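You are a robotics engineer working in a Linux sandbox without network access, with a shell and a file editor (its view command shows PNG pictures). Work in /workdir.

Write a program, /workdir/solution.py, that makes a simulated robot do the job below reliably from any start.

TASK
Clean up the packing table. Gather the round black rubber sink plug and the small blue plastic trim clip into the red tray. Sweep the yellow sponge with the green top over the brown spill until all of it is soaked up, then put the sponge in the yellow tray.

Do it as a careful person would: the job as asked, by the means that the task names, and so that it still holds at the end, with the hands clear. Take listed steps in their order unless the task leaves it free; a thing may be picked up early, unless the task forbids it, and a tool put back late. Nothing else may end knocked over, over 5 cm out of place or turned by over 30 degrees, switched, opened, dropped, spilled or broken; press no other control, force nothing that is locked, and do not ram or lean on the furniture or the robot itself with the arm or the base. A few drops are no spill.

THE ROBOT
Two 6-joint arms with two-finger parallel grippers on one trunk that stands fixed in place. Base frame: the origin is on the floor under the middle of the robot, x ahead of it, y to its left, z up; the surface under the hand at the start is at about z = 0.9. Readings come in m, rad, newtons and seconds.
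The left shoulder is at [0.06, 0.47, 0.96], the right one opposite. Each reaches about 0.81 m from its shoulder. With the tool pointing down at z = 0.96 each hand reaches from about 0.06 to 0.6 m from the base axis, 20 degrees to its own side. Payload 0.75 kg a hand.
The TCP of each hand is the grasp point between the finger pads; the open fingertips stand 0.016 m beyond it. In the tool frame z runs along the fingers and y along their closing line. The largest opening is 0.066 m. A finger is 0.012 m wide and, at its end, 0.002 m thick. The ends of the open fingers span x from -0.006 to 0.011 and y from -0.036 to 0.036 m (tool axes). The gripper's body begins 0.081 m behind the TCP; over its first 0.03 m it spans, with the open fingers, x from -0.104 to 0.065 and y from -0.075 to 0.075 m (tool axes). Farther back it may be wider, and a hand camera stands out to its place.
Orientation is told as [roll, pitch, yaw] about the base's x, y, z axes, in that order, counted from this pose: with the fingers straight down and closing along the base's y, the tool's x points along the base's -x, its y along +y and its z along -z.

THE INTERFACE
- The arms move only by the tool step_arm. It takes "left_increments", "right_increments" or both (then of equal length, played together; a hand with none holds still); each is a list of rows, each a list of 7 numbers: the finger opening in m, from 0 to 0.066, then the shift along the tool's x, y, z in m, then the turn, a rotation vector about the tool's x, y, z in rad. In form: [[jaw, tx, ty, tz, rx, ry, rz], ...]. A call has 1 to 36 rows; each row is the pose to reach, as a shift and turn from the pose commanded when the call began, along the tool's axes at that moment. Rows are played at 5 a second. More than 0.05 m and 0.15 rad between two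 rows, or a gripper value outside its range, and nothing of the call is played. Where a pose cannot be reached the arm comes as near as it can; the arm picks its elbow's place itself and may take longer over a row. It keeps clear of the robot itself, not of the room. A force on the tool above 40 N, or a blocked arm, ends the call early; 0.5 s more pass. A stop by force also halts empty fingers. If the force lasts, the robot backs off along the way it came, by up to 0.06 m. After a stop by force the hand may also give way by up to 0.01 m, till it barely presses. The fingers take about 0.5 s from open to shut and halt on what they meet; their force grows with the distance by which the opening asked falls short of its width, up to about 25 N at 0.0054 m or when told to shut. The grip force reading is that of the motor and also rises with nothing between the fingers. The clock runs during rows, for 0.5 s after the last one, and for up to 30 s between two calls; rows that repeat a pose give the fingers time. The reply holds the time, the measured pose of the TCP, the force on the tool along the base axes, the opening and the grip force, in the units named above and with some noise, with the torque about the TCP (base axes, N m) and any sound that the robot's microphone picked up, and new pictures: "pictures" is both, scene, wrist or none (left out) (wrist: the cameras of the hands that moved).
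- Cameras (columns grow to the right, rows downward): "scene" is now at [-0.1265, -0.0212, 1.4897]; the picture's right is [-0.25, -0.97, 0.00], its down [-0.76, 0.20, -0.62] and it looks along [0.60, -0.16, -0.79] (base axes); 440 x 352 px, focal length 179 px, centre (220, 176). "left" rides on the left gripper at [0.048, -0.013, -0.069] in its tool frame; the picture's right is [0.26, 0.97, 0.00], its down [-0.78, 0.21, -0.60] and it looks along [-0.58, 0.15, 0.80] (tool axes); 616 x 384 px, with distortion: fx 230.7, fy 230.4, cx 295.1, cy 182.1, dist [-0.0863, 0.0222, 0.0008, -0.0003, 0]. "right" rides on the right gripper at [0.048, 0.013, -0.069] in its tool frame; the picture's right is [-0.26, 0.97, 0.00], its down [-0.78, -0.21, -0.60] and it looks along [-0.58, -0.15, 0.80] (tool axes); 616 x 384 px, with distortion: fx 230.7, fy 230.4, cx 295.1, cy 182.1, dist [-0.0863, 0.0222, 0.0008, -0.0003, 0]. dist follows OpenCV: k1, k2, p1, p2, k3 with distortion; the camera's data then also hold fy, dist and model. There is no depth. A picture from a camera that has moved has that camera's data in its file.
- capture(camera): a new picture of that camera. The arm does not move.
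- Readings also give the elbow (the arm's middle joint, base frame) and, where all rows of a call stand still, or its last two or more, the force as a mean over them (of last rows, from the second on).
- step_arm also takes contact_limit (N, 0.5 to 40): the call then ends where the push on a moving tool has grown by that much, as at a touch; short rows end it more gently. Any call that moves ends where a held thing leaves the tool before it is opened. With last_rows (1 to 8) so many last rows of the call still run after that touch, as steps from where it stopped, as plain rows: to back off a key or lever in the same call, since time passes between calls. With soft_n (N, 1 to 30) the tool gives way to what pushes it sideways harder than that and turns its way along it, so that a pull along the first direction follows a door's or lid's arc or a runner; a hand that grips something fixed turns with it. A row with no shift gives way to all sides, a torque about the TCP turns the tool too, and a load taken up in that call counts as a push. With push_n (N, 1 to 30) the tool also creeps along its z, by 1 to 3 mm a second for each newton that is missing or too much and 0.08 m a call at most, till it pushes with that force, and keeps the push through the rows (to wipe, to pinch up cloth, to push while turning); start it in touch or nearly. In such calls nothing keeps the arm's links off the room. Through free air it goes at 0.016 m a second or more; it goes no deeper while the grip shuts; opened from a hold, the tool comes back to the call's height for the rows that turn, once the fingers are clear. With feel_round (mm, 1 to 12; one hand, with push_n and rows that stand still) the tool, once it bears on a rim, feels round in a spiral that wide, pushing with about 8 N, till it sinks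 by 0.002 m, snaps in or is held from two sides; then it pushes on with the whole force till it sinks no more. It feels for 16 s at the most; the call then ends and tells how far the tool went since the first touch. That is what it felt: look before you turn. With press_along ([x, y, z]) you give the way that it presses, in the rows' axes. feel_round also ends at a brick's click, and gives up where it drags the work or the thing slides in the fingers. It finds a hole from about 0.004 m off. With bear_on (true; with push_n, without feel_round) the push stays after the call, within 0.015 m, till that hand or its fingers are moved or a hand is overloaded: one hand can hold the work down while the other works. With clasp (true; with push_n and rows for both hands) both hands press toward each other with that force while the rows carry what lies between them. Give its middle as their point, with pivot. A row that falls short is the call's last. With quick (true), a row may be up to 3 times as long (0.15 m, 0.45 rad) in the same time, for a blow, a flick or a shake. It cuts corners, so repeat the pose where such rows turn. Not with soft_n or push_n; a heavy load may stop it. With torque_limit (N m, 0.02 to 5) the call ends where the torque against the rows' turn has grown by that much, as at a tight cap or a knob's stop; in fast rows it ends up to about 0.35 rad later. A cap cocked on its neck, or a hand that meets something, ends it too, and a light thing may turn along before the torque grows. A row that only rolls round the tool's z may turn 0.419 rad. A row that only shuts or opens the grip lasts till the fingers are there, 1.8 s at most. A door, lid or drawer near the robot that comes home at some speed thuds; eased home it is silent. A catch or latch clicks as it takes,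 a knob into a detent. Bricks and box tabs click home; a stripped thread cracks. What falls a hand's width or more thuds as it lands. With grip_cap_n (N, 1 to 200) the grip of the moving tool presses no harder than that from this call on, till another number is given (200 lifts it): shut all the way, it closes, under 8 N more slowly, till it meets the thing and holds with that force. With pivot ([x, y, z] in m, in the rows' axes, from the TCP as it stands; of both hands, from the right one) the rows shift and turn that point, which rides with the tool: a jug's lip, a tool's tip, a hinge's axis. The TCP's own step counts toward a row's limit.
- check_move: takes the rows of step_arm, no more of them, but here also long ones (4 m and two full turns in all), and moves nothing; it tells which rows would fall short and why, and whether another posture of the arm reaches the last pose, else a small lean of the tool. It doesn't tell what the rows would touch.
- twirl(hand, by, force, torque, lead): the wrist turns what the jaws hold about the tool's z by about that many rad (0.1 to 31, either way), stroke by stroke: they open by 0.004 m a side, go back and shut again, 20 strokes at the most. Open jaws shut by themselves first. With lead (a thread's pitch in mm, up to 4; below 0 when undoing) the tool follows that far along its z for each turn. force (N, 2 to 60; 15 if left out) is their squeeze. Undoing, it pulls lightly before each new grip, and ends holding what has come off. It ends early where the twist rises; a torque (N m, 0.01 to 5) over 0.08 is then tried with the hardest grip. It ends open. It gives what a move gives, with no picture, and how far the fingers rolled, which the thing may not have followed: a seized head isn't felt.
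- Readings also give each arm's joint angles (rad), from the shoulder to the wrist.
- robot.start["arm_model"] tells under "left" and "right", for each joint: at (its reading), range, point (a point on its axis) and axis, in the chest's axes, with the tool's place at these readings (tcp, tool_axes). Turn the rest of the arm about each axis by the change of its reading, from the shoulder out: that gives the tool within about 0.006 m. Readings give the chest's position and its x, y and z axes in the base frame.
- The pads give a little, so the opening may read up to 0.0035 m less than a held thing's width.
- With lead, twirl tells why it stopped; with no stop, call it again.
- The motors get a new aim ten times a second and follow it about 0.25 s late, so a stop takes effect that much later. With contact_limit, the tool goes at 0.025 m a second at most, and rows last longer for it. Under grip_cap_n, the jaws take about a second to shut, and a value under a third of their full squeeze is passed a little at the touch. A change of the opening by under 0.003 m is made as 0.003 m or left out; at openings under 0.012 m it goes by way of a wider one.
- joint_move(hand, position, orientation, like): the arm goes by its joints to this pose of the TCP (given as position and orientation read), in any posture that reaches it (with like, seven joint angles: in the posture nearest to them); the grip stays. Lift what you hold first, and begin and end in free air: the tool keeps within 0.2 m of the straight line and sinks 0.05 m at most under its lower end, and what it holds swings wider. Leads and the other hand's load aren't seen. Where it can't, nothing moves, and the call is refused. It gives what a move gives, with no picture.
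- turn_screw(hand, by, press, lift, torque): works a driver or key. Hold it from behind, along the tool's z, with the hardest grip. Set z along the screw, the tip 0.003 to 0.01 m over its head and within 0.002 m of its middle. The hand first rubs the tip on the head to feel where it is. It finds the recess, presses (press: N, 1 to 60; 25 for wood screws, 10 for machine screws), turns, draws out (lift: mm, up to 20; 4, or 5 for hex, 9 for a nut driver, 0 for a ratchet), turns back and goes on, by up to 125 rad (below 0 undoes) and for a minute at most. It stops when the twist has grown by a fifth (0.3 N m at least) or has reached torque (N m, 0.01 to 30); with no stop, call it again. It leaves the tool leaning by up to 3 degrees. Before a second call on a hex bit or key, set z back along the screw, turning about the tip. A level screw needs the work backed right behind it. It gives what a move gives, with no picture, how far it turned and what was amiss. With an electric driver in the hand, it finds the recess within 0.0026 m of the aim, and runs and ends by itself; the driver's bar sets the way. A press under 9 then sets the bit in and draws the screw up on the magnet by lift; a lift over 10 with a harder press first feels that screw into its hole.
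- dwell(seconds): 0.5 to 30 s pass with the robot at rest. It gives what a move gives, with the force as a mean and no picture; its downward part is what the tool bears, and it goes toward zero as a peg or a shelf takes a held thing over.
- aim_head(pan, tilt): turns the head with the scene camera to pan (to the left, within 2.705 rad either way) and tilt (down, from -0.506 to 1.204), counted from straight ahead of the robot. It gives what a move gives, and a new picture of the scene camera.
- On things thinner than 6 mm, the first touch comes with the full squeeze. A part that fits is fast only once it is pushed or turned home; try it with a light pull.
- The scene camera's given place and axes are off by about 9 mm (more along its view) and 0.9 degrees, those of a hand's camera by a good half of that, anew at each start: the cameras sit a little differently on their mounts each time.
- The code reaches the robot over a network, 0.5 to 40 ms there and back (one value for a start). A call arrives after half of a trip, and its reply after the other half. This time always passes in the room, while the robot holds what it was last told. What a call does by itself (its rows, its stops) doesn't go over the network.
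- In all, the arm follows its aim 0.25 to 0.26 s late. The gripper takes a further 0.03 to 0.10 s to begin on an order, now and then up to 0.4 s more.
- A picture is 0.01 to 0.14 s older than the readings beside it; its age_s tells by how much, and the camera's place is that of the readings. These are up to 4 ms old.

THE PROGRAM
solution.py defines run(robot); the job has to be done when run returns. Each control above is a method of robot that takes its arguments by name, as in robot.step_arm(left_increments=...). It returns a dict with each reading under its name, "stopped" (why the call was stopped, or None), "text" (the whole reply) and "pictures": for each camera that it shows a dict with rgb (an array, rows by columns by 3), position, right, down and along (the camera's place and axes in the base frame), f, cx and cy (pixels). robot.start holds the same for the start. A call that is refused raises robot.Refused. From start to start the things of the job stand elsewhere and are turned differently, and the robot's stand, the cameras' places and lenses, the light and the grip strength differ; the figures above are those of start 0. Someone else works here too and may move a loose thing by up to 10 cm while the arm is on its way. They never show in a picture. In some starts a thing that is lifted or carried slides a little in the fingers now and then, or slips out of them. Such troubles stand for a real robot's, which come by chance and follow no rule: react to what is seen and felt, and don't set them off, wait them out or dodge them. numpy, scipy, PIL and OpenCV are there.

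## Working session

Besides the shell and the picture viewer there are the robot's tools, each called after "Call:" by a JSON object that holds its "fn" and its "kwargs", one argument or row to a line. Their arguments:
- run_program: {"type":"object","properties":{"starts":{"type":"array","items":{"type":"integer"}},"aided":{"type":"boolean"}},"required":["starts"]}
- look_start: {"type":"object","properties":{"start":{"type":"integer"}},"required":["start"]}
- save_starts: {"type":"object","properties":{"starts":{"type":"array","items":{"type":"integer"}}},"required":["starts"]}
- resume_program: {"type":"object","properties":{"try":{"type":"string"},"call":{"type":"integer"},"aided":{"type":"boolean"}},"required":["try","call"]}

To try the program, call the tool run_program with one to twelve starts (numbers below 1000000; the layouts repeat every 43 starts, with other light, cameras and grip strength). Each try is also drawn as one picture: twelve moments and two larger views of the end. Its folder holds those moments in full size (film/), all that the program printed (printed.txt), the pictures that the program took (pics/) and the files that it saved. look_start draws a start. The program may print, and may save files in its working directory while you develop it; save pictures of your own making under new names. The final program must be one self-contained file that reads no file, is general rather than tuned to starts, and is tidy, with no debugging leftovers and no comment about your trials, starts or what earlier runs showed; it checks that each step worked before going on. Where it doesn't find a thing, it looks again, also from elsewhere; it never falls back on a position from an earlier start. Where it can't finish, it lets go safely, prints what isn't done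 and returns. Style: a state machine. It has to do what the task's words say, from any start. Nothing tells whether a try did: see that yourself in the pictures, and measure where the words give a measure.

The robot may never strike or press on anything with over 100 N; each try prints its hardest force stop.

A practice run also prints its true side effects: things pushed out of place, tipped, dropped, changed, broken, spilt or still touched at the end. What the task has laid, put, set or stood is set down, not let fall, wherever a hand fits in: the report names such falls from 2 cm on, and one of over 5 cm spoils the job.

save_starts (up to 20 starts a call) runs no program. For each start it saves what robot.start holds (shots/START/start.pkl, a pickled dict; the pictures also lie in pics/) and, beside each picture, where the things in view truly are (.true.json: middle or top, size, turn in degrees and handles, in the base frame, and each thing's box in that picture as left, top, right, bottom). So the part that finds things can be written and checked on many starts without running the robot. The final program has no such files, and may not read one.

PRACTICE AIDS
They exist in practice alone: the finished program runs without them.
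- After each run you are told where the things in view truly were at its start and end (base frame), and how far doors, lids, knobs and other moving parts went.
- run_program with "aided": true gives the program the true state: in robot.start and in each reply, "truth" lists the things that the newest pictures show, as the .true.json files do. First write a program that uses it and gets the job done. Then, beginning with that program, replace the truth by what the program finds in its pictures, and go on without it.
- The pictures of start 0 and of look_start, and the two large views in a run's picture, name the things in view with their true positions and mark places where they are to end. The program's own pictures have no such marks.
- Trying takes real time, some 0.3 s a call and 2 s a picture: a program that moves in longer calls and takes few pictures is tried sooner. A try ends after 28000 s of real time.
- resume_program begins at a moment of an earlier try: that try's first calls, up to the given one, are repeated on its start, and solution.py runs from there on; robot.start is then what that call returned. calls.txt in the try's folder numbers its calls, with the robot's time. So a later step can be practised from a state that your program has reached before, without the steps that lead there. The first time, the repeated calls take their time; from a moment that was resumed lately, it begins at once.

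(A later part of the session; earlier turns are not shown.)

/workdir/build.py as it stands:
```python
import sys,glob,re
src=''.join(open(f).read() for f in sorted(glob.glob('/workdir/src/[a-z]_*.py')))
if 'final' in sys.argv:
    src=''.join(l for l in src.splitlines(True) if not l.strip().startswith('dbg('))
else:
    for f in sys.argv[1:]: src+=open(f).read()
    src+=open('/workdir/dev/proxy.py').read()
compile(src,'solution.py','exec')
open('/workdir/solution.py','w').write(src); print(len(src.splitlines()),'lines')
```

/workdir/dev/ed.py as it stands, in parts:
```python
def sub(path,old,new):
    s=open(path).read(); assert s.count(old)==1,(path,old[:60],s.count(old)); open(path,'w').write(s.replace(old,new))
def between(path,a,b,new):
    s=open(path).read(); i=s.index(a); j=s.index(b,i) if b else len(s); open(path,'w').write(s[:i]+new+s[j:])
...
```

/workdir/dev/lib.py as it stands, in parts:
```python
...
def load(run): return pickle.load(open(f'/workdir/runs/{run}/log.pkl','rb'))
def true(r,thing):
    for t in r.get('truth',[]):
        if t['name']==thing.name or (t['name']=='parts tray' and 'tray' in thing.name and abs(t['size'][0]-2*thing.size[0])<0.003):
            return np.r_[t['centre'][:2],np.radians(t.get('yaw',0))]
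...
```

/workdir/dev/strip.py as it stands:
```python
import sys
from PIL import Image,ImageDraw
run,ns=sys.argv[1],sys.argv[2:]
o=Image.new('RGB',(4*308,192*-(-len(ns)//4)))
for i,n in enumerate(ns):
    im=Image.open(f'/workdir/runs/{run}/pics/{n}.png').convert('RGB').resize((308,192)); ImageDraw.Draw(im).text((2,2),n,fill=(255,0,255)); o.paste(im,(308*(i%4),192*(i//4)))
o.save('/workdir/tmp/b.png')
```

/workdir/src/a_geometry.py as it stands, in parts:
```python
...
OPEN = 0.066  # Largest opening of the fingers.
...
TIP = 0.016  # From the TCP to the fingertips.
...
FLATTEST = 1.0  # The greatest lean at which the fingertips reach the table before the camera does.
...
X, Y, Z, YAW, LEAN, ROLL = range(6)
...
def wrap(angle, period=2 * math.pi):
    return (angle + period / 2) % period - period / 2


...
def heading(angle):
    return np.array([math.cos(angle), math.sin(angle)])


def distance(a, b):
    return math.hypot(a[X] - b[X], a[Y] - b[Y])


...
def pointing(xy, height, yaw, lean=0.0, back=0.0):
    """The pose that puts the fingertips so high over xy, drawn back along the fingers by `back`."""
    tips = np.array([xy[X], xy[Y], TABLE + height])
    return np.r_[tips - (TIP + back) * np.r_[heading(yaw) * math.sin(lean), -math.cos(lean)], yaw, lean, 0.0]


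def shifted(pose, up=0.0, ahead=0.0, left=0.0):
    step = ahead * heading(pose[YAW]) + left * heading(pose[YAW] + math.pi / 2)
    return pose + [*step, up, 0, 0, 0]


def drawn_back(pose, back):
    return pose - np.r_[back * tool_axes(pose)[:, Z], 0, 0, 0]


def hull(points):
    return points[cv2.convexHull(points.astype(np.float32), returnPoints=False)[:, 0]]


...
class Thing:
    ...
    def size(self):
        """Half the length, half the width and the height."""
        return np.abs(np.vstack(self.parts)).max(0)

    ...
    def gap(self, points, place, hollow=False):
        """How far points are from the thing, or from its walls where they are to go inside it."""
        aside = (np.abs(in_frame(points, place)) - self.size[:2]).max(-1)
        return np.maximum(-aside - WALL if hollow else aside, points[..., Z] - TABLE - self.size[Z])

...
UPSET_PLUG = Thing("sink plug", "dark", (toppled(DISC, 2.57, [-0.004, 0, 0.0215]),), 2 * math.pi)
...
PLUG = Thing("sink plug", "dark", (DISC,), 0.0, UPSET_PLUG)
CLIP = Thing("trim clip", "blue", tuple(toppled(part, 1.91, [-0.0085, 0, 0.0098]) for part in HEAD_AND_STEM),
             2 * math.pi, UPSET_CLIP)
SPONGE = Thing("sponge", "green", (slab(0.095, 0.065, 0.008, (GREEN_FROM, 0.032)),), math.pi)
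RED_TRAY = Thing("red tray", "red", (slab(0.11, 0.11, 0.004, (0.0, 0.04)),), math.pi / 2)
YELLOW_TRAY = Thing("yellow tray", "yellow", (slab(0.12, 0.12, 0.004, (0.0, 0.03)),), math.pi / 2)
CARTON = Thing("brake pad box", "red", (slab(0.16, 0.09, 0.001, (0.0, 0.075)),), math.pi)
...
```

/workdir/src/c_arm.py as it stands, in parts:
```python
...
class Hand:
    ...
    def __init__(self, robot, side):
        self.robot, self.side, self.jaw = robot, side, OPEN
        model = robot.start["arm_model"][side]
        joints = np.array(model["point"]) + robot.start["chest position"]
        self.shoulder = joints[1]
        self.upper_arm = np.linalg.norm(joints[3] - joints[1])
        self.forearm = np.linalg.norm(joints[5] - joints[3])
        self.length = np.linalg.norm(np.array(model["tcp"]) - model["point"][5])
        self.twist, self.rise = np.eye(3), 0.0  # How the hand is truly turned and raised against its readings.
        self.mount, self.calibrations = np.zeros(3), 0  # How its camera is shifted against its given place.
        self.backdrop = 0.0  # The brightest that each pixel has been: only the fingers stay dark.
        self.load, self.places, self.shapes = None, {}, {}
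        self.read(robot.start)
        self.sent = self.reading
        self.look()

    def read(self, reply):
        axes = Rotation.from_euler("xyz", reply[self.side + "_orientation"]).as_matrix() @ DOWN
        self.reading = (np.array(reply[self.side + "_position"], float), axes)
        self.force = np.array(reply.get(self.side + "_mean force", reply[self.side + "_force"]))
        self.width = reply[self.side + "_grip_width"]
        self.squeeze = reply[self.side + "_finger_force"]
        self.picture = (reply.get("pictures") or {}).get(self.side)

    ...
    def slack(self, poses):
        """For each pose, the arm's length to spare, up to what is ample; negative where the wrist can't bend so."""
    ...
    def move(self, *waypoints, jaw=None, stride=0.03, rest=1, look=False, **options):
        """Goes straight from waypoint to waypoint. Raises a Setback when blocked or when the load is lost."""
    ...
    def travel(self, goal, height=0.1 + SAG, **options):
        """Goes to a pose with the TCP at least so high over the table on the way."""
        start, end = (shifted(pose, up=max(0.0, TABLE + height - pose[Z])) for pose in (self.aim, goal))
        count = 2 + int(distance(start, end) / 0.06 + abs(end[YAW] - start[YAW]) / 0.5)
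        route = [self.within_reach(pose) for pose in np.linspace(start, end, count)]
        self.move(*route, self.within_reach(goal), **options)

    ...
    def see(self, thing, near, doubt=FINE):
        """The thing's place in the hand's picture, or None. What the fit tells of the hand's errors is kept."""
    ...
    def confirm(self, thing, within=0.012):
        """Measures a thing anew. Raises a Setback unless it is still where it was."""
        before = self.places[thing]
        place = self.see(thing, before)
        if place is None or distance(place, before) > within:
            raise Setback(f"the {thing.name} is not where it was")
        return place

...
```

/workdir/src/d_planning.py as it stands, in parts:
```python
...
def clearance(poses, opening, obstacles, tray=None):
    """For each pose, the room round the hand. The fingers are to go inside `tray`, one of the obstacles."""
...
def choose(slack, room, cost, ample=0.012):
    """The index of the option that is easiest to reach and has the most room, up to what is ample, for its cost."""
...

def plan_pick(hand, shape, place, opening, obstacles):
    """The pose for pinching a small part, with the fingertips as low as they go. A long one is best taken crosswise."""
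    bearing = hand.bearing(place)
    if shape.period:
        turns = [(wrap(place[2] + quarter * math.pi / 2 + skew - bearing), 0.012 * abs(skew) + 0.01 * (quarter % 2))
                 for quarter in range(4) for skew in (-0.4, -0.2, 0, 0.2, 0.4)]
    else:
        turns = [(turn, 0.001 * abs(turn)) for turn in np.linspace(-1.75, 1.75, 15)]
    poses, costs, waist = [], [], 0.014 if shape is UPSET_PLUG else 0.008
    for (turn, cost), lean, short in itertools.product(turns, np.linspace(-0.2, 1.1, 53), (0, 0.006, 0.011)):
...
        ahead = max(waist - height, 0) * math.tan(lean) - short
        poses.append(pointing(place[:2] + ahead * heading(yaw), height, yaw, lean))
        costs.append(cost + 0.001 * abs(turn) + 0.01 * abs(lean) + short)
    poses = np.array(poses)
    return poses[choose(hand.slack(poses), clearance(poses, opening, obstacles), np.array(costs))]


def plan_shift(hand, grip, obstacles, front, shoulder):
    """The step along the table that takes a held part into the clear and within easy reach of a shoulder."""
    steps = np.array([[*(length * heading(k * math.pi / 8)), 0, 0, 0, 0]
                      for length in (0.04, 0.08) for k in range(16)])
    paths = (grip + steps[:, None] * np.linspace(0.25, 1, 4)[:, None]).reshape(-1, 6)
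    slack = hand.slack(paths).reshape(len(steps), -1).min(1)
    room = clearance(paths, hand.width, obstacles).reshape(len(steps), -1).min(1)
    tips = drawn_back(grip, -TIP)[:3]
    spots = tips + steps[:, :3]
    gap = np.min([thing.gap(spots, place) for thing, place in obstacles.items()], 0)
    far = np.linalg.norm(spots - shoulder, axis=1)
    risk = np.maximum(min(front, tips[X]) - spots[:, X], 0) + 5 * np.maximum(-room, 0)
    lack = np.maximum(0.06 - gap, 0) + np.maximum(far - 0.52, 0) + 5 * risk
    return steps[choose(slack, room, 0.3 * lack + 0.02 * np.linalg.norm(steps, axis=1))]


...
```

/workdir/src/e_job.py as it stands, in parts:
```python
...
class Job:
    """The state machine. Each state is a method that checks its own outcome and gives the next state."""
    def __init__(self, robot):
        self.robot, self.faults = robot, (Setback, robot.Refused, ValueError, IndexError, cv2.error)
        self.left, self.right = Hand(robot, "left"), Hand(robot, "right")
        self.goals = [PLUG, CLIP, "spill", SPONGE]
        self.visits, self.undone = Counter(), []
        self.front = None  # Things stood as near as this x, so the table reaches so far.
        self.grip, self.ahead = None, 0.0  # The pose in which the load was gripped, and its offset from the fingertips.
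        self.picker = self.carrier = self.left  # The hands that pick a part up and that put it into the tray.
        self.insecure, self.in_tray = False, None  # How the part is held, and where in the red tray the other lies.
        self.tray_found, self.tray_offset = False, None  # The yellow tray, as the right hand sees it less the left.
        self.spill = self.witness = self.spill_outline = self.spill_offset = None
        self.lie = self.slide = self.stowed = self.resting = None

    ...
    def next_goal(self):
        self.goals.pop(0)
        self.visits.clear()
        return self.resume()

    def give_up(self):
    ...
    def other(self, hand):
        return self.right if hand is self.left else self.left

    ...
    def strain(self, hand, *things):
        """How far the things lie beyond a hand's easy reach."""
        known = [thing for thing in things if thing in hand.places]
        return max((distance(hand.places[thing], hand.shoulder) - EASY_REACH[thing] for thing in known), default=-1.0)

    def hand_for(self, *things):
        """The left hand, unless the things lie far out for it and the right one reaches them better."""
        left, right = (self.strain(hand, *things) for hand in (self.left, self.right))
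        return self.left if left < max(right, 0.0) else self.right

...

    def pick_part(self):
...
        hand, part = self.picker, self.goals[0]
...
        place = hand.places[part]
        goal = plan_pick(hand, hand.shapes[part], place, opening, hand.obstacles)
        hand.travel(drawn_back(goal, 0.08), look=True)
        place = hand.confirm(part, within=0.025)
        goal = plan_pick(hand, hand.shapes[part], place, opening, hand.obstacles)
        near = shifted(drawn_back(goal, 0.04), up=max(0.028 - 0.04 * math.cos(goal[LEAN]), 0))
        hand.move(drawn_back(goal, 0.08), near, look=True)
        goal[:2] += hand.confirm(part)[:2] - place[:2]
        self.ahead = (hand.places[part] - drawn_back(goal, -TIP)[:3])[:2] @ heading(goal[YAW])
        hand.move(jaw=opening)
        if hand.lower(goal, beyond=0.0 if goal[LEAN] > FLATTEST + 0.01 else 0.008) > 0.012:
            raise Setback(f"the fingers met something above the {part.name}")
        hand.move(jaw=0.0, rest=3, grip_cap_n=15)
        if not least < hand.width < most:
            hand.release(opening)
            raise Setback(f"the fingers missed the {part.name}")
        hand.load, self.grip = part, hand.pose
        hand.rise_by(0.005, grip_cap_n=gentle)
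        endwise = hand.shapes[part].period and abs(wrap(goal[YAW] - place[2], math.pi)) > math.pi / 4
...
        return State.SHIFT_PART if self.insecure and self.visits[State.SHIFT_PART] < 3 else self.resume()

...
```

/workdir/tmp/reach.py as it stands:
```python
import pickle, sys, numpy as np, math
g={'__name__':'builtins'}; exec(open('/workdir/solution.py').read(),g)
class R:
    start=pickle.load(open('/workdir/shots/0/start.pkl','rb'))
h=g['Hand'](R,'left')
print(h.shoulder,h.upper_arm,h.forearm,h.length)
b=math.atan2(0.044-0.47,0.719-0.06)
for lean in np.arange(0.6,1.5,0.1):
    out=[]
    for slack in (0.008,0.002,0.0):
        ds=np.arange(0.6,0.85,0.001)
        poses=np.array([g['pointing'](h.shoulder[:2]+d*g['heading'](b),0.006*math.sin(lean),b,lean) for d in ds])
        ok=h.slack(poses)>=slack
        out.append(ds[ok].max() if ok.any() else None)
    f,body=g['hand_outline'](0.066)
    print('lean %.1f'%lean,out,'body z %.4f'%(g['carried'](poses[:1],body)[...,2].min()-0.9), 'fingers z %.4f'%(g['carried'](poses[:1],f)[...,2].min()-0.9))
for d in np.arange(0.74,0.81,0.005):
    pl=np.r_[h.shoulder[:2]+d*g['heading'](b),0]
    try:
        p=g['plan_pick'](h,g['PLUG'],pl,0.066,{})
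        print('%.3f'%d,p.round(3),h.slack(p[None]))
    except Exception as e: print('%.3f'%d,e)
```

```bash
cd /workdir && python3 dev/strip.py 087_start702 $(ls runs/087_start702/pics | grep left.png | sed 's/.png//' | sed -n '3,18p'); sed -n 1,215p src/b_seeing.py
```

```text
# ---------------------------------------------------------------- seeing

def thicker_than(pixels, mask):
    return cv2.morphologyEx(mask.astype(np.uint8), cv2.MORPH_OPEN, np.ones((pixels, pixels))) > 0


class View:
    """One picture, scaled so that the table is white, with its camera."""

    def __init__(self, picture):
        self.position = np.array(picture["position"], float)
        self.pivot = self.position
        self.axes = np.column_stack([picture["right"], picture["down"], picture["along"]])
        self.f = picture["f"]
        self.lens = np.array([[self.f, 0, picture["cx"]], [0, picture.get("fy", self.f), picture["cy"]], [0, 0, 1]])
        self.dist = np.array(picture.get("dist", np.zeros(5)), float)
        rgb = np.asarray(picture["rgb"], np.float32)
        sample = rgb[::4, ::4].reshape(-1, 3)
        pale = sample[sample.min(1) >= 0.65 * sample.max(1)]
        white = np.median(pale[pale.max(1) >= np.percentile(pale.max(1), 70)], 0)
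        self.image = cv2.GaussianBlur(rgb, (0, 0), 0.6) / np.maximum(white, 1)
        self.clipped = rgb >= 250
        self.illegible = self.clipped[..., :2].all(2)
        self.hidden = np.zeros(rgb.shape[:2], bool)

    def mask(self, colour):
        r, g, b = cv2.split(self.image)
        high = self.image.max(2)
        if colour == "red":
            found = thicker_than(3, (r - np.maximum(g, b) > 0.25 * r) & (r > 0.2) & (g - b < 0.3 * (r - b)))
        elif colour == "green":
            found = (g - np.maximum(r, b) > 0.02 + 0.05 * g) & (g > 0.12)
        elif colour == "yellow":
            found = (np.minimum(r, g) - b > 0.3 * high) & (high > 0.35) & (g > 0.7 * r) & (g < 1.15 * r)
        elif colour == "foam":
            found = (np.minimum(r, g) - b > 0.1 * high) & (high > 0.35) & (g > 0.8 * r) & (g < 1.15 * r)
        elif colour == "blue":
            found = (b - r > 0.07 + 0.1 * b) & (b > 1.08 * g)
        elif self.position[Z] > TABLE + 0.4:
            found = (high < 0.55) & (high - self.image.min(2) < 0.13)
        else:  # From near by, shadows show and have to be told from black.
            found = thicker_than(5, (high < 0.45) & (high - self.image.min(2) < 0.13))
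        return found & ~self.hidden

    def flat(self, pixels):
        """Pixels as points on the ideal picture plane at distance 1."""
        pixels = np.asarray(pixels, float).reshape(-1, 1, 2)
        return cv2.undistortPointsIter(pixels, self.lens, self.dist, None, None, (3, 20, 1e-7))[:, 0]

    def rays(self, pixels):
        flat = self.flat(pixels)
        return np.c_[flat, np.ones(len(flat))] @ self.axes.T

    def on_table(self, pixels, height=0.0):
        rays = self.rays(pixels)
        reach = (TABLE + height - self.position[Z]) / np.minimum(rays[:, Z], -1e-3)
        return self.position[:2] + rays[:, :2] * reach[:, None]

    def project(self, points, error=(0.0, 0.0, 0.0)):
        """Points on the ideal picture plane, given the camera's error: tilt about x, tilt about y, height."""
        tilt = rot([error[X], error[Y], 0])
        position = self.pivot + tilt @ (self.position - self.pivot) + UP * error[Z]
        seen = (points - position) @ (tilt @ self.axes)
        return seen[:, :2] / np.maximum(seen[:, 2:], 1e-3)

    def silhouette(self, points, error=(0.0, 0.0, 0.0)):
        return hull(self.project(points, error))

    def sample(self, layer, flat, missing=0.0):
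        """What a layer of the picture holds at points of the ideal picture plane."""
        rays = np.c_[np.clip(flat, -3, 3), np.ones(len(flat))]
        pixels = cv2.projectPoints(rays, np.zeros(3), np.zeros(3), self.lens, self.dist)[0][:, 0]
        return map_coordinates(layer.astype(np.float32), pixels.T[::-1], order=1, cval=missing)

    def blobs(self, colour):
        mask = self.mask(colour).astype(np.uint8)
        contours, links = cv2.findContours(mask, cv2.RETR_CCOMP, cv2.CHAIN_APPROX_NONE)
        return [c[:, 0] for k, c in enumerate(contours) if links[0, k, 3] < 0 and len(c) >= 4]

    def edge(self, contour, convex, contrast=0.15):
        """A blob's outline to a fraction of a pixel, except where it is hidden or fades into shadow."""
        tangent = (np.roll(contour, -2, 0) - np.roll(contour, 2, 0)).astype(float)
        normal = np.c_[-tangent[:, 1], tangent[:, 0]] / (np.linalg.norm(tangent, axis=1)[:, None] + 1e-9)
        across = contour[:, None] + np.linspace(-3, 4, 15)[None, :, None] * normal[:, None]
        where = [across[..., 1], across[..., 0]]
        colour = np.stack([map_coordinates(c, where, order=1, mode="nearest") for c in cv2.split(self.image)], -1)
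        inner, outer = colour[:, :2].mean(1), colour[:, -2:].mean(1)
        step = inner - outer
        share = np.einsum("ijk,ik->ij", colour - outer[:, None], step) / ((step ** 2).sum(1)[:, None] + 1e-9)
        points = contour + normal * (np.clip(share, 0, 1).sum(1) * 0.5 - 3.25)[:, None]
        good = (outer.max(1) > 0.4) & (np.abs(step).max(1) > contrast)
        good &= map_coordinates(self.hidden.astype(float), where, order=0, cval=1.0).max(1) == 0
        if convex:
            border = cv2.convexHull(contour)
            good &= np.array([cv2.pointPolygonTest(border, (float(u), float(v)), True) < 2 for u, v in contour])
        return points[good]


@dataclass
class Blob:
    place: np.ndarray
    match: float
    contour: np.ndarray


@dataclass
class Fit:
    shape: Thing
    place: np.ndarray
    error: np.ndarray
    misfit: float


def in_work_area(xy):
    return 0.15 < xy[X] < 0.80 and abs(xy[Y]) < 0.6


def candidates(view, thing):
    """The blobs of the thing's colour, best first by how well they match its outline at their distance."""
    middle = np.vstack(thing.parts)[:, Z].mean()
    found = []
    for contour in view.blobs(thing.colour):
        border = hull((contour[:, None] + [[-0.5, 0], [0.5, 0], [0, -0.5], [0, 0.5]]).reshape(-1, 2))
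        xy = view.on_table(centroid(border), middle)[0]
        shape = view.flat(border)
        expected = view.project(np.vstack(thing.placed([*xy, 0])))
        if not (in_work_area(xy) and 0.25 < np.ptp(shape, axis=0).max() / np.ptp(expected, axis=0).max() < 3):
            continue
        filled = (cv2.contourArea(contour) + len(contour) / 2) / cv2.contourArea(border.astype(np.float32))
        best = Blob(np.r_[xy, 0], 0.0, contour)
        for yaw in np.arange(0, max(thing.period, 0.1), math.pi / 18):
            model = view.silhouette(np.vstack(thing.placed([*xy, yaw])))
            match = min(1.0, filled / 0.7) * overlap(shape, model + centroid(shape) - centroid(model))
            if match > best.match:
                best = Blob(np.r_[xy, yaw], match, contour)
        found.append(best)
    return sorted(found, key=lambda blob: -blob.match)


def fit_outline(view, thing, points, guess, doubt):
    """Fits the thing's place, and the camera's error within its doubt, to points of an outline."""
    def misfit(x):
        return view.f * np.min([outside(points, view.silhouette(part, x[3:])) for part in thing.placed(x)], 0)

    def cost(x):
        off = misfit(x)
        robust = np.sign(off) * np.sqrt(2 * np.log1p(off ** 2 / 2))
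        return np.r_[robust * math.sqrt(min(1.0, 30 / len(points))) / 0.6, x[3:] / doubt, x[2] - guess[2]]

    scale = [0.002, 0.002, 0.05, 0.01, 0.01, 0.002]
    x = least_squares(cost, np.r_[guess, 0, 0, 0], x_scale=scale, max_nfev=40).x
    return Fit(thing, x[:3], x[3:], float(np.percentile(np.abs(misfit(x)), 65)))


def inner_points(view, thing, place, error=(0.0, 0.0, 0.0)):
    """A grid of points within the thing's silhouette."""
    shapes = [view.silhouette(part, error) for part in thing.placed(place)]
    low, high = np.vstack(shapes).min(0), np.vstack(shapes).max(0)
    grid = low + (high - low) * np.mgrid[0:1:30j, 0:1:30j].reshape(2, -1).T
    return grid[np.min([outside(grid, shape) for shape in shapes], 0) <= 0]


def support(view, thing, fit, contour):
    """The shares of a fitted thing's silhouette that show its colour, and that show something else."""
    points = inner_points(view, thing, fit.place, fit.error)
    if len(points) == 0:
        return 0.0, 1.0
    coloured = view.mask(thing.colour)
    legible = coloured | ~view.illegible
    other = legible & ~coloured & ~view.hidden & (view.image.max(2) > 0.4)
    if thing is YELLOW_TRAY:  # Its floor may look white with glare, or be covered by the sponge.
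        other &= cv2.fillConvexPoly(np.zeros(other.shape, np.uint8), cv2.convexHull(contour), 1) == 0
    total = max(view.sample(legible, points).sum(), 0.5 * len(points))
    return view.sample(coloured, points).sum() / total, view.sample(other, points).sum() / total


def measure(view, thing, doubt, near=None):
    """The best fit of the thing in a picture, or None where nothing there bears it out."""
    blobs = [blob for blob in candidates(view, thing)
             if blob.match > 0.12 and (near is None or distance(blob.place, near) < 0.16)]
    for blob in blobs[:3]:
        edge = view.edge(blob.contour, len(thing.parts) == 1, 0.33 if thing.colour == "dark" else 0.15)
        if len(edge) < 12:
            continue
        turns = np.arange(0, max(thing.period, 0.1), min(thing.period, math.pi) / 3 or 1.0)
        guesses = [blob.place + [0, 0, turn] for turn in turns] + ([] if near is None else [np.array(near)])
        fits = [fit_outline(view, thing, view.flat(edge), guess, doubt) for guess in guesses]
        if thing is RED_TRAY:  # Where the fingers hide much of its outline, a wrong place can suit the rest.
            fits = [each for each in fits if support(view, thing, each, blob.contour)[1] < 0.25] or fits
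        fit = min(fits, key=lambda each: each.misfit)
        shown, belied = support(view, thing, fit, blob.contour)
        dbg('    fit', thing.name, fit.place, 'err', np.degrees(fit.error[:2]).round(1), round(fit.error[2], 4), 'match %.2f misfit %.2f shown %.2f belied %.2f' % (blob.match, fit.misfit, shown, belied))
        close = fit.misfit < 0.7 + 0.0005 * view.f / np.linalg.norm(view.position - [*fit.place[:2], TABLE])
        credible = (np.abs(fit.error) < 4 * np.array(doubt) + 0.01).all()
        if close and credible and shown > 0.25 + belied / 4 and belied < 0.4:
            return fit
    return thing.upset and measure(view, thing.upset, doubt, near)


def refine_carton(view, place):
    """The carton's place by its red end and bands, where the picture shows enough of them."""
    points = inner_points(view, CARTON, place)
    for contour in sorted(view.blobs("red"), key=len, reverse=True)[:3]:
        edge = view.edge(contour, convex=True)
        if len(edge) > 100 and (outside(points, hull(view.flat(contour))) < 0).mean() > 0.1:
            fit = fit_outline(view, CARTON, view.flat(edge), place, (0.003, 0.003, 0.001))
            dbg('    carton', place, fit.place, round(fit.misfit, 2))
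            if fit.misfit < 1.0 and distance(fit.place, place) < 0.05:
                return fit.place
    return place


def stains(view, centre, radius, level, places):
```

View /workdir/tmp/b.png

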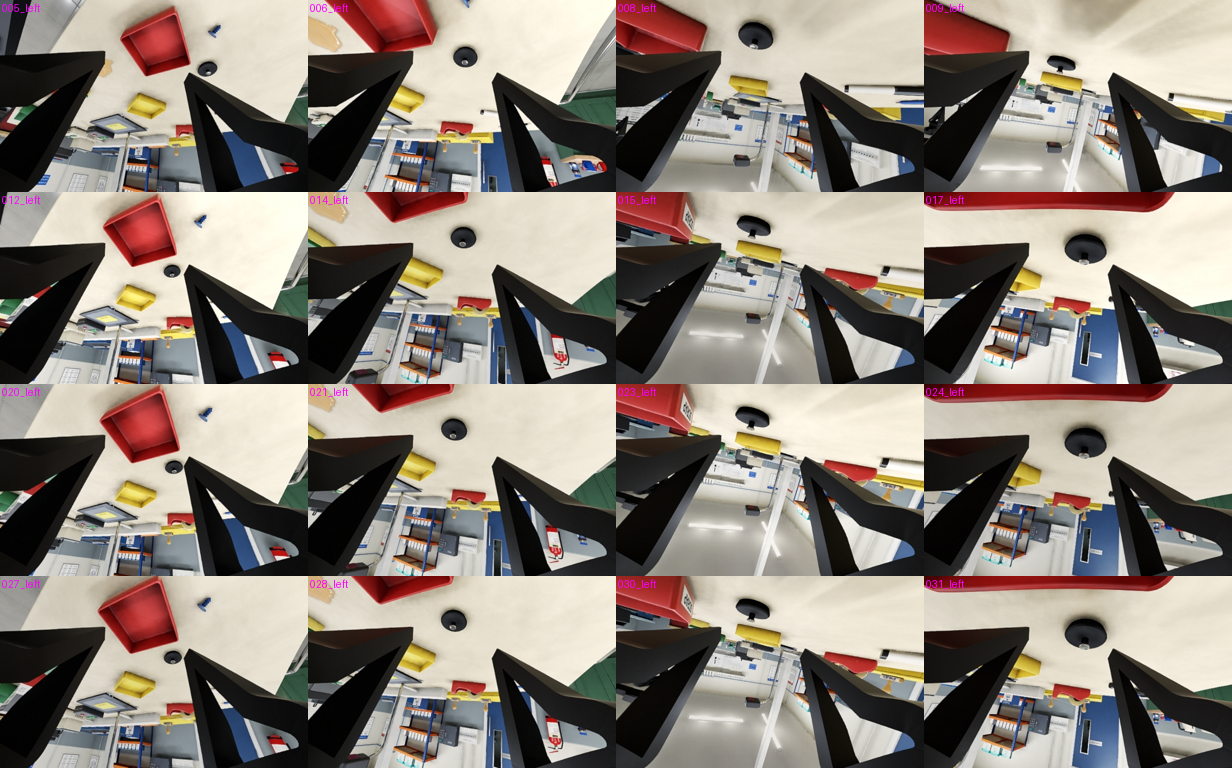

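```bash
cd /workdir && cat > dev/plugonly.py <<'EOF'

_init=Job.__init__
def _init2(self,robot):
    _init(self,robot); self.goals=[PLUG]
Job.__init__=_init2
EOF
python3 build.py dev/plugonly.py dev/resumed.py
```

```text
1607 lines
```

Call:
{"fn": "resume_program", "kwargs": {
  "try": "087_start702",
  "call": 11
}}

```text
start 702: the program ran to its end; ended at 230 s after 65 calls; force stops 0; side effects: none; picture: runs/088_start702/film.png
truly, at the start (base frame, m): trim clip middle [0.48, 0.131, 0.909], turned 108.0 degrees; parts tray middle [0.445, 0.023, 0.92], turned 80.0 degrees; sink plug middle [0.572, 0.09, 0.91], turned -57.0 degrees; sponge middle [0.426, -0.33, 0.916]; parts tray middle [0.646, -0.164, 0.915], turned 27.0 degrees
truly, at the end (base frame, m): parts tray middle [0.444, 0.022, 0.92], turned 80.0 degrees; sink plug middle [0.581, 0.023, 0.91], turned -52.0 degrees; sponge middle [0.426, -0.33, 0.916]; parts tray middle [0.646, -0.164, 0.915], turned 27.0 degrees; brake pad box middle [0.43, -0.5, 0.937], turned -86.0 degrees; fuel filter box middle [0.43, -0.68, 0.97], turned -98.0 degrees
PICK_PART: the sink plug is not where it was
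PICK_PART: the sink plug is not where it was
PICK_PART: the sink plug is not where it was
PICK_PART: the sink plug is not where it was
PICK_PART: the sink plug is not where it was
PICK_PART: the sink plug is not where it was
PICK_PART: the sink plug is not where it was
PICK_PART: the sink plug is not where it was
PICK_PART: the sink plug is not where it was
PICK_PART: the sink plug is not where it was
PICK_PART: the sink plug is not where it was
PICK_PART: the sink plug is not where it was
Not done: putting away the sink plug
```

```bash
cd /workdir && cp tmp/final_v5.py solution.py; grep -v "in tray?" runs/088_start702/trace.txt | cut -c1-170 | head -60
```

```text
    calibrate left 1 [-0.0091  0.0027  0.0032] 0.0001
  #1 r t=35.3 n=1 p=[0.2209, -0.4721, 1.1376] o=[0.016, -0.004, 0.496] F=[3.72, 0.46, 0.99] w=0.066 ff=0.2 pic   
    calibrate right 0 [  8.7738   2.4653 -64.6917] 0.0167
STATE SURVEY
  #2 l t=41.8 n=29 p=[0.2215, 0.4693, 1.1181] o=[-0.007, -0.002, -0.494] F=[7.84, -0.33, 6.41] w=0.066 ff=0.1 pic   
    calibrate left 2 [-0.0095  0.0028  0.0035] 0.0001
  #3 aim_head {'pan': 0.0, 'tilt': 0.8}
    head {'red tray': array([0.4265, 0.0183, 1.3963]), 'brake pad box': array([ 0.4114, -0.4946,  1.5708]), 'yellow tray': array([ 0.619 , -0.1645,  0.3491]), 'sponge': a
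STATE FIND_PART
  #4 l t=47.7 n=21 p=[0.3898, 0.0686, 1.0776] o=[0.002, -0.232, -0.876] F=[-12.45, 15.97, -10.0] w=0.066 ff=0.0 pic   
    calibrate left 3 [-0.009   0.0027  0.0033] 0.0001
    calibrate left 4 [-0.009   0.0027  0.0033] 0.0001
    fit red tray [0.4593 0.0305 1.3882] err [-2.  -2.8] 0.0053 match 0.86 misfit 0.33 shown 0.97 belied 0.01
    see red tray  [0.4593 0.0305 1.3882] twist [-2.  -2.8  0. ] rise 0.0053
    calibrate left 5 [-0.009   0.0027  0.0033] 0.0001
  #5 l t=50.4 n=9 p=[0.4969, 0.0725, 1.021] o=[-0.009, -0.405, -0.733] F=[-15.9, 13.7, -5.6] w=0.066 ff=0.1 pic   
    fit sink plug [0.5912 0.0243 1.1694] err [-1.  -0.6] -0.0006 match 0.94 misfit 0.38 shown 0.90 belied 0.07
    see sink plug  [0.5912 0.0243 1.1694] twist [-2.9 -3.3  0. ] rise 0.0047
    hands left left left left
STATE PICK_PART
    choose: slack 0.0280 room -0.0014 cost 0.0125
  #6 l t=54.7 n=17 p=[0.5818, 0.1087, 0.9511] o=[-0.094, -1.036, -1.367] F=[2.9, -2.4, 5.0] w=0.066 ff=0.1 pic   
    fit sink plug [0.5732 0.013  0.4582] err [-1.2  1.2] -0.0026 match 0.90 misfit 0.51 shown 0.83 belied 0.04
    see sink plug  [0.5732 0.013  0.4582] twist [-4.2 -2.1  0.1] rise 0.0021
    choose: slack 0.0160 room -0.0046 cost 0.0070
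  #7 l t=58.6 n=15 p=[0.5452, 0.0284, 0.9408] o=[0.058, -0.566, -0.508] F=[-19.1, 18.6, -4.0] w=0.066 ff=0.1 pic   
    fit sink plug [0.5863 0.0243 0.3982] err [0.9 0.9] 0.0024 match 0.90 misfit 0.47 shown 0.97 belied 0.03
    see sink plug  [0.5863 0.0243 0.3982] twist [-3.3 -1.2  0.1] rise 0.0045
SETBACK the sink plug is not where it was
  #8 l t=59.9 n=3 p=[0.5483, 0.0267, 0.9726] o=[0.047, -0.648, -0.515] F=[18.4, -19.8, 1.8] w=0.066 ff=0.0 pic   
STATE FIND_PART
  #9 l t=62.7 n=11 p=[0.4174, 0.0802, 1.0552] o=[0.024, -0.216, -0.829] F=[16.1, -17.44, 5.99] w=0.066 ff=0.0 pic   
    fit red tray [0.4549 0.0247 1.4015] err [-0.1 -0.2] 0.0029 match 0.91 misfit 0.29 shown 0.98 belied 0.00
    see red tray  [0.4549 0.0247 1.4015] twist [-3.4 -1.4  0.1] rise 0.0074
  #10 l t=65.4 n=9 p=[0.5206, 0.0798, 1.0158] o=[0.032, -0.449, -0.719] F=[-15.3, 12.9, -4.6] w=0.066 ff=0.0 pic   
    fit sink plug [0.5891 0.0219 0.3198] err [-0.4 -1.1] -0.0012 match 0.94 misfit 0.37 shown 0.91 belied 0.07
    see sink plug  [0.5891 0.0219 0.3198] twist [-3.8 -2.5  0.1] rise 0.0062
    hands left left left left
STATE PICK_PART
    choose: slack 0.0285 room -0.0014 cost 0.0125
  #11 l t=69.6 n=17 p=[0.5798, 0.1066, 0.9499] o=[-0.061, -1.026, -1.4] F=[3.9, -1.1, 5.9] w=0.066 ff=0.1 pic   
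    fit sink plug [0.5729 0.013  0.2   ] err [-0.6  0.7] -0.0043 match 0.85 misfit 0.49 shown 0.83 belied 0.04
    see sink plug  [0.5729 0.013  0.2   ] twist [-4.4 -1.7  0.1] rise 0.0019
    choose: slack 0.0119 room -0.0019 cost 0.0068
  #12 l t=73.6 n=15 p=[0.5462, 0.0274, 0.942] o=[0.07, -0.548, -0.512] F=[-18.9, 19.3, -3.7] w=0.066 ff=0.0 pic   
    fit sink plug [0.5848 0.0246 0.0558] err [1.2 2.1] 0.0037 match 0.90 misfit 0.45 shown 0.96 belied 0.03
    see sink plug  [0.5848 0.0246 0.0558] twist [-3.1  0.3  0.2] rise 0.0056
SETBACK the sink plug is not where it was
  #13 l t=74.9 n=3 p=[0.5485, 0.025, 0.9706] o=[0.045, -0.656, -0.531] F=[21.2, -22.6, 1.8] w=0.066 ff=0.0 pic   
STATE FIND_PART
  #14 l t=77.6 n=11 p=[0.4145, 0.0739, 1.0522] o=[0.044, -0.204, -0.848] F=[5.76, -5.94, -3.25] w=0.066 ff=0.0 pic   
    fit red tray [0.4553 0.0248 2.9725] err [-0.5 -2. ] 0.0006 match 0.92 misfit 0.41 shown 0.99 belied 0.00
    see red tray  [0.4553 0.0248 2.9725] twist [-3.6 -1.7  0.1] rise 0.0062
  #15 l t=80.3 n=9 p=[0.5184, 0.0801, 1.0173] o=[0.032, -0.44, -0.717] F=[-14.3, 12.0, -4.4] w=0.066 ff=0.1 pic   
    fit sink plug [0.5896 0.0212 0.0211] err [-0.6 -0.8] -0.0009 match 0.95 misfit 0.37 shown 0.90 belied 0.07
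    see sink plug  [0.5896 0.0212 0.0211] twist [-4.2 -2.5  0.1] rise 0.0053
    hands left left left left
STATE PICK_PART
    choose: slack 0.0269 room -0.0014 cost 0.0125
  #16 l t=84.6 n=17 p=[0.5815, 0.1057, 0.9498] o=[-0.063, -1.021, -1.394] F=[3.8, -0.8, 4.9] w=0.066 ff=0.0 pic   
```

```bash
cd /workdir && python3 - <<'EOF'
exec(open('/workdir/dev/ed.py').read())
sub(C,'''        """Measures a thing anew. Raises a Setback unless it is still where it was."""
        before = self.places[thing]
        place = self.see(thing, before)
        if place is None or distance(place, before) > within:
''','''        """Measures a thing anew. Raises a Setback unless it is where it was, with more leeway after each miss."""
        before = self.places[thing]
        place = self.see(thing, before)
        if place is None or distance(place, before) > within + 0.004 * self.misses[thing]:
            self.misses[thing] += 1
''')
sub(C,'''        self.load, self.places, self.shapes = None, {}, {}
''','''        self.load, self.places, self.shapes, self.misses = None, {}, {}, Counter()
''')
between(P,'def plan_pick(','def plan_shift(','''def plan_pick(hand, shape, place, opening, obstacles, failed):
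    """The pose for pinching a small part, unlike those that have failed. A long part is best taken crosswise."""
    bearing = hand.bearing(place)
    if shape.period:
        turns = [(wrap(place[2] + quarter * math.pi / 2 + skew - bearing), 0.012 * abs(skew) + 0.01 * (quarter % 2))
                 for quarter in range(4) for skew in (-0.4, -0.2, 0, 0.2, 0.4)]
    else:
        turns = [(turn, 0.001 * abs(turn)) for turn in np.linspace(-1.75, 1.75, 15)]
    poses, costs, waist = [], [], 0.014 if shape is UPSET_PLUG else 0.008
    for (turn, cost), lean, short in itertools.product(turns, np.arange(-8, 45) / 40, (0, 0.006, 0.011)):
        yaw, height = bearing + turn, 0.006 * abs(math.sin(lean)) + 0.06 * max(lean - FLATTEST, 0)
        ahead = max(waist - height, 0) * math.tan(lean) - short
        poses.append(pointing(place[:2] + ahead * heading(yaw), height, yaw, lean))
        costs.append(cost + 0.001 * abs(turn) + 0.01 * abs(lean) + 0.01 * (lean > FLATTEST) + short)
    poses = np.array(poses)
    costs = np.array(costs) + sum(0.006 * alike(poses, pose) for pose in failed)
    return poses[choose(hand.slack(poses), clearance(poses, opening, obstacles), costs)]


''')
sub(A,'''def hull(points):''','''def alike(pose, other):
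    """Whether poses turn the hand much the same way."""
    return np.abs(pose - other)[..., YAW:].max(-1) < 0.3


def hull(points):''')
between(J,'''    def pick_part(self):''','''        hand.move(jaw=opening)
''','''    def approach(self, hand, part, opening):
        """Brings the hand up to a part in two steps, with a look after each. Gives the pose for pinching it."""
        first, failed = hand.places[part], self.tried[1:]
        rough = plan_pick(hand, hand.shapes[part], first, opening, hand.obstacles, failed)
        self.tried.append(rough)
        hand.travel(drawn_back(rough, 0.08), look=True)
        place = hand.confirm(part, within=0.025)
        error = np.r_[place[:2] - first[:2], 0]  # It comes of the arm's posture, and so holds for the trays too.
        obstacles = {thing: at + error for thing, at in hand.obstacles.items()}
        goal = plan_pick(hand, hand.shapes[part], place, opening, obstacles, failed)
        if not alike(goal, rough):
            hand.travel(drawn_back(goal, 0.08))
        near = shifted(drawn_back(goal, 0.04), up=max(0.028 - 0.04 * math.cos(goal[LEAN]), 0))
        hand.move(drawn_back(goal, 0.08), near, look=True)
        goal[:2] += hand.confirm(part)[:2] - place[:2]
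        return goal

    def pick_part(self):
        """A part that is held by its ends or its edge, or far from the tray, is only shifted and taken anew."""
        hand, part = self.picker, self.goals[0]
        opening, least, most, gentle = (OPEN, 0.03, 0.054, 10) if part is PLUG else (0.042, 0.004, 0.027, 4)
        goal = self.approach(hand, part, opening)
        place, raised = hand.places[part], goal[LEAN] > FLATTEST
        self.ahead = (place - drawn_back(goal, -TIP)[:3])[:2] @ heading(goal[YAW])
''')
sub(J,'beyond=0.0 if goal[LEAN] > FLATTEST + 0.01 else 0.008','beyond=0.0 if raised else 0.008')
sub(J,'''        hand.load, self.grip = part, hand.pose
''','''        hand.load, self.grip, self.tried = part, hand.pose, []
''')
sub(J,'self.insecure = endwise or goal[LEAN] > FLATTEST + 0.01','self.insecure = endwise or raised')
sub(J,'''        self.goals.pop(0)
        self.visits.clear()
''','''        self.goals.pop(0)
        self.visits.clear()
        self.tried.clear()
''')
sub(J,'''        self.visits, self.undone = Counter(), []
''','''        self.visits, self.undone = Counter(), []
        self.tried = []  # The poses in which the hand has gone for the present part in vain.
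''')
EOF
sed -n '/def pick_part/,/def shift_part/p' src/e_job.py; python3 build.py final; sed -i 's/0.066,{})/0.066,{},[])/' tmp/reach.py; python3 tmp/reach.py | tail -15;  python3 build.py dev/plugonly.py dev/resumed.py
```

```text
    def pick_part(self):
        """A part that is held by its ends or its edge, or far from the tray, is only shifted and taken anew."""
        hand, part = self.picker, self.goals[0]
        opening, least, most, gentle = (OPEN, 0.03, 0.054, 10) if part is PLUG else (0.042, 0.004, 0.027, 4)
        goal = self.approach(hand, part, opening)
        place, raised = hand.places[part], goal[LEAN] > FLATTEST
        self.ahead = (place - drawn_back(goal, -TIP)[:3])[:2] @ heading(goal[YAW])
        hand.move(jaw=opening)
        if hand.lower(goal, beyond=0.0 if raised else 0.008) > 0.012:
            raise Setback(f"the fingers met something above the {part.name}")
        hand.move(jaw=0.0, rest=3, grip_cap_n=15)
        if not least < hand.width < most:
            hand.release(opening)
            raise Setback(f"the fingers missed the {part.name}")
        hand.load, self.grip, self.tried = part, hand.pose, []
        hand.rise_by(0.005, grip_cap_n=gentle)
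        endwise = hand.shapes[part].period and abs(wrap(goal[YAW] - place[2], math.pi)) > math.pi / 4
        self.insecure = endwise or raised
        return State.SHIFT_PART if self.insecure and self.visits[State.SHIFT_PART] < 3 else self.resume()

    def shift_part(self):
1569 lines
0.740 [ 0.674  0.073  0.914 -0.574  0.925  0.   ] [0.0290261]
0.745 [ 0.678  0.07   0.914 -0.574  0.925  0.   ] [0.02406779]
0.750 [ 0.683  0.067  0.914 -0.574  0.925  0.   ] [0.01910878]
0.755 [ 0.687  0.065  0.914 -0.574  0.925  0.   ] [0.01414908]
0.760 [ 0.691  0.062  0.914 -0.574  0.925  0.   ] [0.0091887]
0.765 [ 0.695  0.059  0.914 -0.574  0.975  0.   ] [0.01125468]
0.770 [ 0.699  0.057  0.914 -0.574  1.     0.   ] [0.00959056]
0.775 [ 0.698  0.057  0.914 -0.574  1.     0.   ] [0.0105852]
0.780 [ 0.698  0.057  0.914 -0.574  1.     0.   ] [0.0105852]
0.785 [ 0.707  0.051  0.917 -0.574  1.075  0.   ] [0.00830132]
0.790 [ 0.706  0.052  0.917 -0.574  1.075  0.   ] [0.00929746]
0.795 [ 0.706  0.052  0.917 -0.574  1.075  0.   ] [0.00929746]
0.800 it lies out of reach
0.805 it lies out of reach
0.810 it lies out of reach
1627 lines
```

Call:
{"fn": "resume_program", "kwargs": {
  "try": "087_start702",
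  "call": 11
}}

```text
start 702: the program ran to its end; ended at 93 s after 33 calls; force stops 0; side effects: none; picture: runs/089_start702/film.png
truly, at the start (base frame, m): trim clip middle [0.48, 0.131, 0.909], turned 108.0 degrees; parts tray middle [0.445, 0.023, 0.92], turned 80.0 degrees; sink plug middle [0.572, 0.09, 0.91], turned -57.0 degrees; sponge middle [0.426, -0.33, 0.916]; parts tray middle [0.646, -0.164, 0.915], turned 27.0 degrees
truly, at the end (base frame, m): trim clip middle [0.48, 0.131, 0.909], turned 108.0 degrees; parts tray middle [0.448, 0.023, 0.92], turned 80.0 degrees; sink plug middle [0.462, 0.006, 0.914], turned -64.0 degrees; sponge middle [0.426, -0.33, 0.916]; parts tray middle [0.646, -0.164, 0.915], turned 27.0 degrees; brake pad box middle [0.43, -0.5, 0.937], turned -86.0 degrees; fuel filter box middle [0.43, -0.68, 0.97], turned -98.0 degrees
The job is done.
```

```bash
cd /workdir && cp tmp/final_v5.py solution.py; grep -v "in tray?" runs/089_start702/trace.txt | cut -c1-170 | sed -n '/STATE PICK_PART/,/STATE SET_DOWN/p' | head -50
```

```text
STATE PICK_PART
    choose: slack 0.0102 room -0.0014 cost 0.0063
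  #6 l t=52.5 n=6 p=[0.5518, 0.0587, 0.9751] o=[0.004, -0.55, -0.695] F=[-6.9, 5.7, 1.1] w=0.066 ff=0.0 pic   
    fit sink plug [ 0.5868  0.0229 -0.9206] err [-0.1  0.8] 0.0017 match 0.94 misfit 0.42 shown 0.86 belied 0.06
    see sink plug  [ 0.5868  0.0229 -0.9206] twist [-3.  -2.4  0. ] rise 0.0070
    choose: slack 0.0100 room -0.0006 cost 0.0060
  #7 l t=54.1 n=4 p=[0.566, 0.0443, 0.9373] o=[0.016, -0.523, -0.705] F=[-20.9, 18.3, -3.3] w=0.066 ff=0.0 pic   
    fit sink plug [ 0.5841  0.0235 -0.8229] err [0.7 1.9] 0.0003 match 0.96 misfit 0.33 shown 0.94 belied 0.04
    see sink plug  [ 0.5841  0.0235 -0.8229] twist [-2.2 -0.5  0.1] rise 0.0074
  #8 l t=55.0 n=1 p=[0.566, 0.0442, 0.9372] o=[0.014, -0.523, -0.705] F=[-19.77, 17.09, -3.11] w=0.066 ff=0.1 pic   
  #9 l t=56.2 n=3 p=[0.5793, 0.0288, 0.9266] o=[0.028, -0.593, -0.721] F=[-20.97, 18.94, -2.01] w=0.066 ff=0.1 pic   
  #10 l t=57.3 n=3 p=[0.5809, 0.0259, 0.9176] o=[0.028, -0.585, -0.719] F=[-19.22, 17.49, -1.99] w=0.066 ff=0.1 pic   
  #11 l t=58.5 n=3 p=[0.5809, 0.0258, 0.9164] o=[0.028, -0.583, -0.72] F=[-6.47, 6.05, 1.44] w=0.066 ff=0.1 pic   
  #12 l t=59.6 n=3 p=[0.5804, 0.0261, 0.9139] o=[0.026, -0.583, -0.717] F=[4.24, -3.02, 5.55] w=0.066 ff=0.0 pic   
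  #13 l t=60.8 n=3 p=[0.5811, 0.0254, 0.9136] o=[0.026, -0.588, -0.717] F=[3.32, -2.75, 8.0] w=0.066 ff=0.1 pic   
  #14 l t=61.9 n=3 p=[0.5815, 0.0253, 0.9134] o=[0.028, -0.593, -0.717] F=[10.41, -9.42, 14.65] w=0.066 ff=0.0 pic   
  #15 l t=62.9 n=2 p=[0.5814, 0.0253, 0.9135] o=[0.03, -0.592, -0.719] F=[-13.4, 11.0, 3.6] w=0.066 ff=0.0 pic   
    lowered, off [ 0.0018 -0.002   0.0043  0.0023  0.024   0.0008]
  #16 l t=65.0 n=3 p=[0.5835, 0.0273, 0.9136] o=[0.033, -0.593, -0.722] F=[-1.98, 2.79, 6.3] w=0.0439 ff=13.5 pic {'grip_cap_n': 15}  
  #17 l t=66.0 n=2 p=[0.5828, 0.0265, 0.9128] o=[0.033, -0.665, -0.726] F=[16.3, -13.2, 9.0] w=0.0439 ff=10.9 pic {'grip_cap_n': 10}  
STATE SET_DOWN_PART
```

```bash
cd /workdir && python3 build.py final >/dev/null && cp solution.py tmp/cand.py && cp tmp/final_v5.py solution.py; ls shots | tr '\n' ' '; ls shots/0 shots/0/pics; python3 -c "
import json,glob
print(open(glob.glob('/workdir/shots/0/**/*scene.true.json',recursive=True)[0]).read()[:900])"; ls dev tmp/*.py | tr '\n' ' '
```

```text
0 1 10 11 12 13 14 15 16 17 18 19 2 3 4 5 6 7 8 9 shots/0:
pics
start.pkl

shots/0/pics:
000_left.json
000_left.png
000_left.true.json
000_right.json
000_right.png
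000_right.true.json
000_scene.json
000_scene.png
000_scene.true.json
{"time_s": 0.0, "things": [{"name": "parts tray", "centre": [0.317, 0.02, 0.92], "size": [0.11, 0.11, 0.04], "yaw": 177.0, "tilt": 0, "foot_top_z": [0.9, 0.94], "box": [164, 168, 196, 200]}, {"name": "sink plug", "centre": [0.507, 0.098, 0.91], "size": [0.047, 0.047, 0.021], "yaw": 132.0, "tilt": 0, "foot_top_z": [0.9, 0.921], "box": [152, 152, 163, 160]}, {"name": "sponge", "centre": [0.404, -0.312, 0.916], "corners": [[0.357, -0.287, 0.929], [0.362, -0.346, 0.903], [0.451, -0.337, 0.903], [0.446, -0.278, 0.917]], "top_z": 0.932, "box": [241, 143, 263, 164]}, {"name": "parts tray", "centre": [0.637, -0.13, 0.915], "size": [0.12, 0.12, 0.03], "yaw": -99.0, "tilt": 0, "foot_top_z": [0.9, 0.93], "box": [189, 120, 214, 140]}, {"name": "brake pad box", "centre": [0.38, -0.45, 0.937], "size": [0.16, 0.09, 0.075], "yaw": -86.0, "tilt": 0, "foot_top_z": [0.9, 0.975], "box": [261, 131, 307, 164]
tmp/cand.py tmp/clipst.py tmp/cmp.py tmp/exp_stop.py tmp/final_v1.py tmp/final_v2.py tmp/final_v3.py tmp/final_v4.py tmp/final_v4_check.py tmp/final_v5.py tmp/intray.py tmp/ov.py tmp/plugb.py tmp/plugfit.py tmp/reach.py tmp/reach2.py tmp/spc.py tmp/spd.py tmp/spe.py tmp/t.py tmp/t1.py tmp/t2.py tmp/t3.py tmp/t4.py tmp/t5.py tmp/t6.py tmp/t7.py tmp/t8.py tmp/t9.py tmp/wipestat.py  dev: audit.py base0.py base1.py checks.py checks2.py core.py d1.py d10.py d11.py d12.py d13.py d2.py d3.py d4.py d5.py d6.py d7.py d8.py d9.py ed.py exp10.py exp11.py exp12.py exp13.py exp14.py exp15.py exp16.py exp17.py exp18.py exp19.py exp20.py exp21.py exp22.py exp23.py exp24.py exp3.py exp4.py exp5.py exp6.py exp7.py exp8.py exp9.py explib.py f392.py heads.py inject.py kin.py leftover.py lev.py lib.py lint.py lv.py mk11.py pics.py plugonly.py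 proxy.py redstat.py replay.py replay2.py resumed.py sag.py sdplans.py seat.py setdown.py side.py sp1.py sp2.py spilldata.py stow.py strip.py sum.py t1.py t2.py tab11.py tips.py trays.py truth.py vis1.py wiped.py 
```

```bash
cd /workdir && cat > tmp/mc.py <<'EOF'
import pickle, sys, glob, json, numpy as np, math, copy
g={'__name__':'builtins'}; exec(open('/workdir/tmp/cand.py').read(),g); globals().update({k:v for k,v in g.items() if not k.startswith('__')})
class R:
    start=pickle.load(open('/workdir/shots/0/start.pkl','rb')); Refused=Exception
job=Job(R)
rng=np.random.default_rng(0)
rows=[]
for d in sorted(glob.glob('/workdir/shots/*')):
    P={}
    for f in glob.glob(d+'/pics/*.true.json'):
        for t in json.load(open(f))['things']:
            th={'sink plug':PLUG,'trim clip':CLIP,'brake pad box':CARTON,'sponge':SPONGE}.get(t['name'])
            if t['name']=='parts tray': th={0.11:RED_TRAY,0.12:YELLOW_TRAY}.get(t['size'][0])
            if th: P[th]=np.r_[t['centre'][:2],math.radians(t.get('yaw',0))]
    for part in (PLUG,CLIP):
        if part not in P: continue
        n=0
        while n<12:
            at=P[part]+np.r_[rng.uniform(0.04,0.1)*heading(rng.uniform(0,6.283)),0]
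            if min(th.gap(np.r_[at[:2],0.9][None],pl)[0] for th,pl in P.items() if th is not part)<part.size[0]+0.02: continue
            n+=1
            for h in (job.left,job.right): h.places={**P,part:at}
            picker=job.hand_for(part,RED_TRAY)
            if job.strain(picker,part,RED_TRAY)>0: picker=job.hand_for(part)
            op=OPEN if part is PLUG else 0.042
            res=[]
            for h in (picker,job.other(picker)):
                try:
                    p=plan_pick(h,part,at,op,h.obstacles,[])
                    res.append((round(float(clearance(p[None],op,h.obstacles)[0]),4),round(float(p[LEAN]),2),round(distance(at,h.shoulder),3)))
                except Setback: res.append((-1,0,round(distance(at,h.shoulder),3)))
            rows.append((part.name,res[0][0]))
            if res[0][0]<-0.003: print(d.split('/')[-1],part.name,at[:2].round(3),'gap red %.3f yellow %.3f'%tuple(t.gap(np.r_[at[:2],0.9][None],P[t])[0] for t in (RED_TRAY,YELLOW_TRAY)),picker.side,res,flush=True)
for n in ('sink plug','trim clip'):
    r=np.array([x for m,x in rows if m==n]); print(n,len(r),[(t,int((r<t).sum())) for t in (-0.5,-0.01,-0.003,0.003)])
EOF
timeout 550 python3 tmp/mc.py
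```

```text
sink plug 240 [(-0.5, 0), (-0.01, 0), (-0.003, 0), (0.003, 3)]
trim clip 204 [(-0.5, 0), (-0.01, 0), (-0.003, 0), (0.003, 2)]
```

```bash
cd /workdir && python3 build.py final && cp solution.py tmp/final_v6.py && python3 dev/lint.py | grep -v "\[\]"; awk 'length>120' solution.py
```

```text
1569 lines
unused top ['run']
stored never read set()
```

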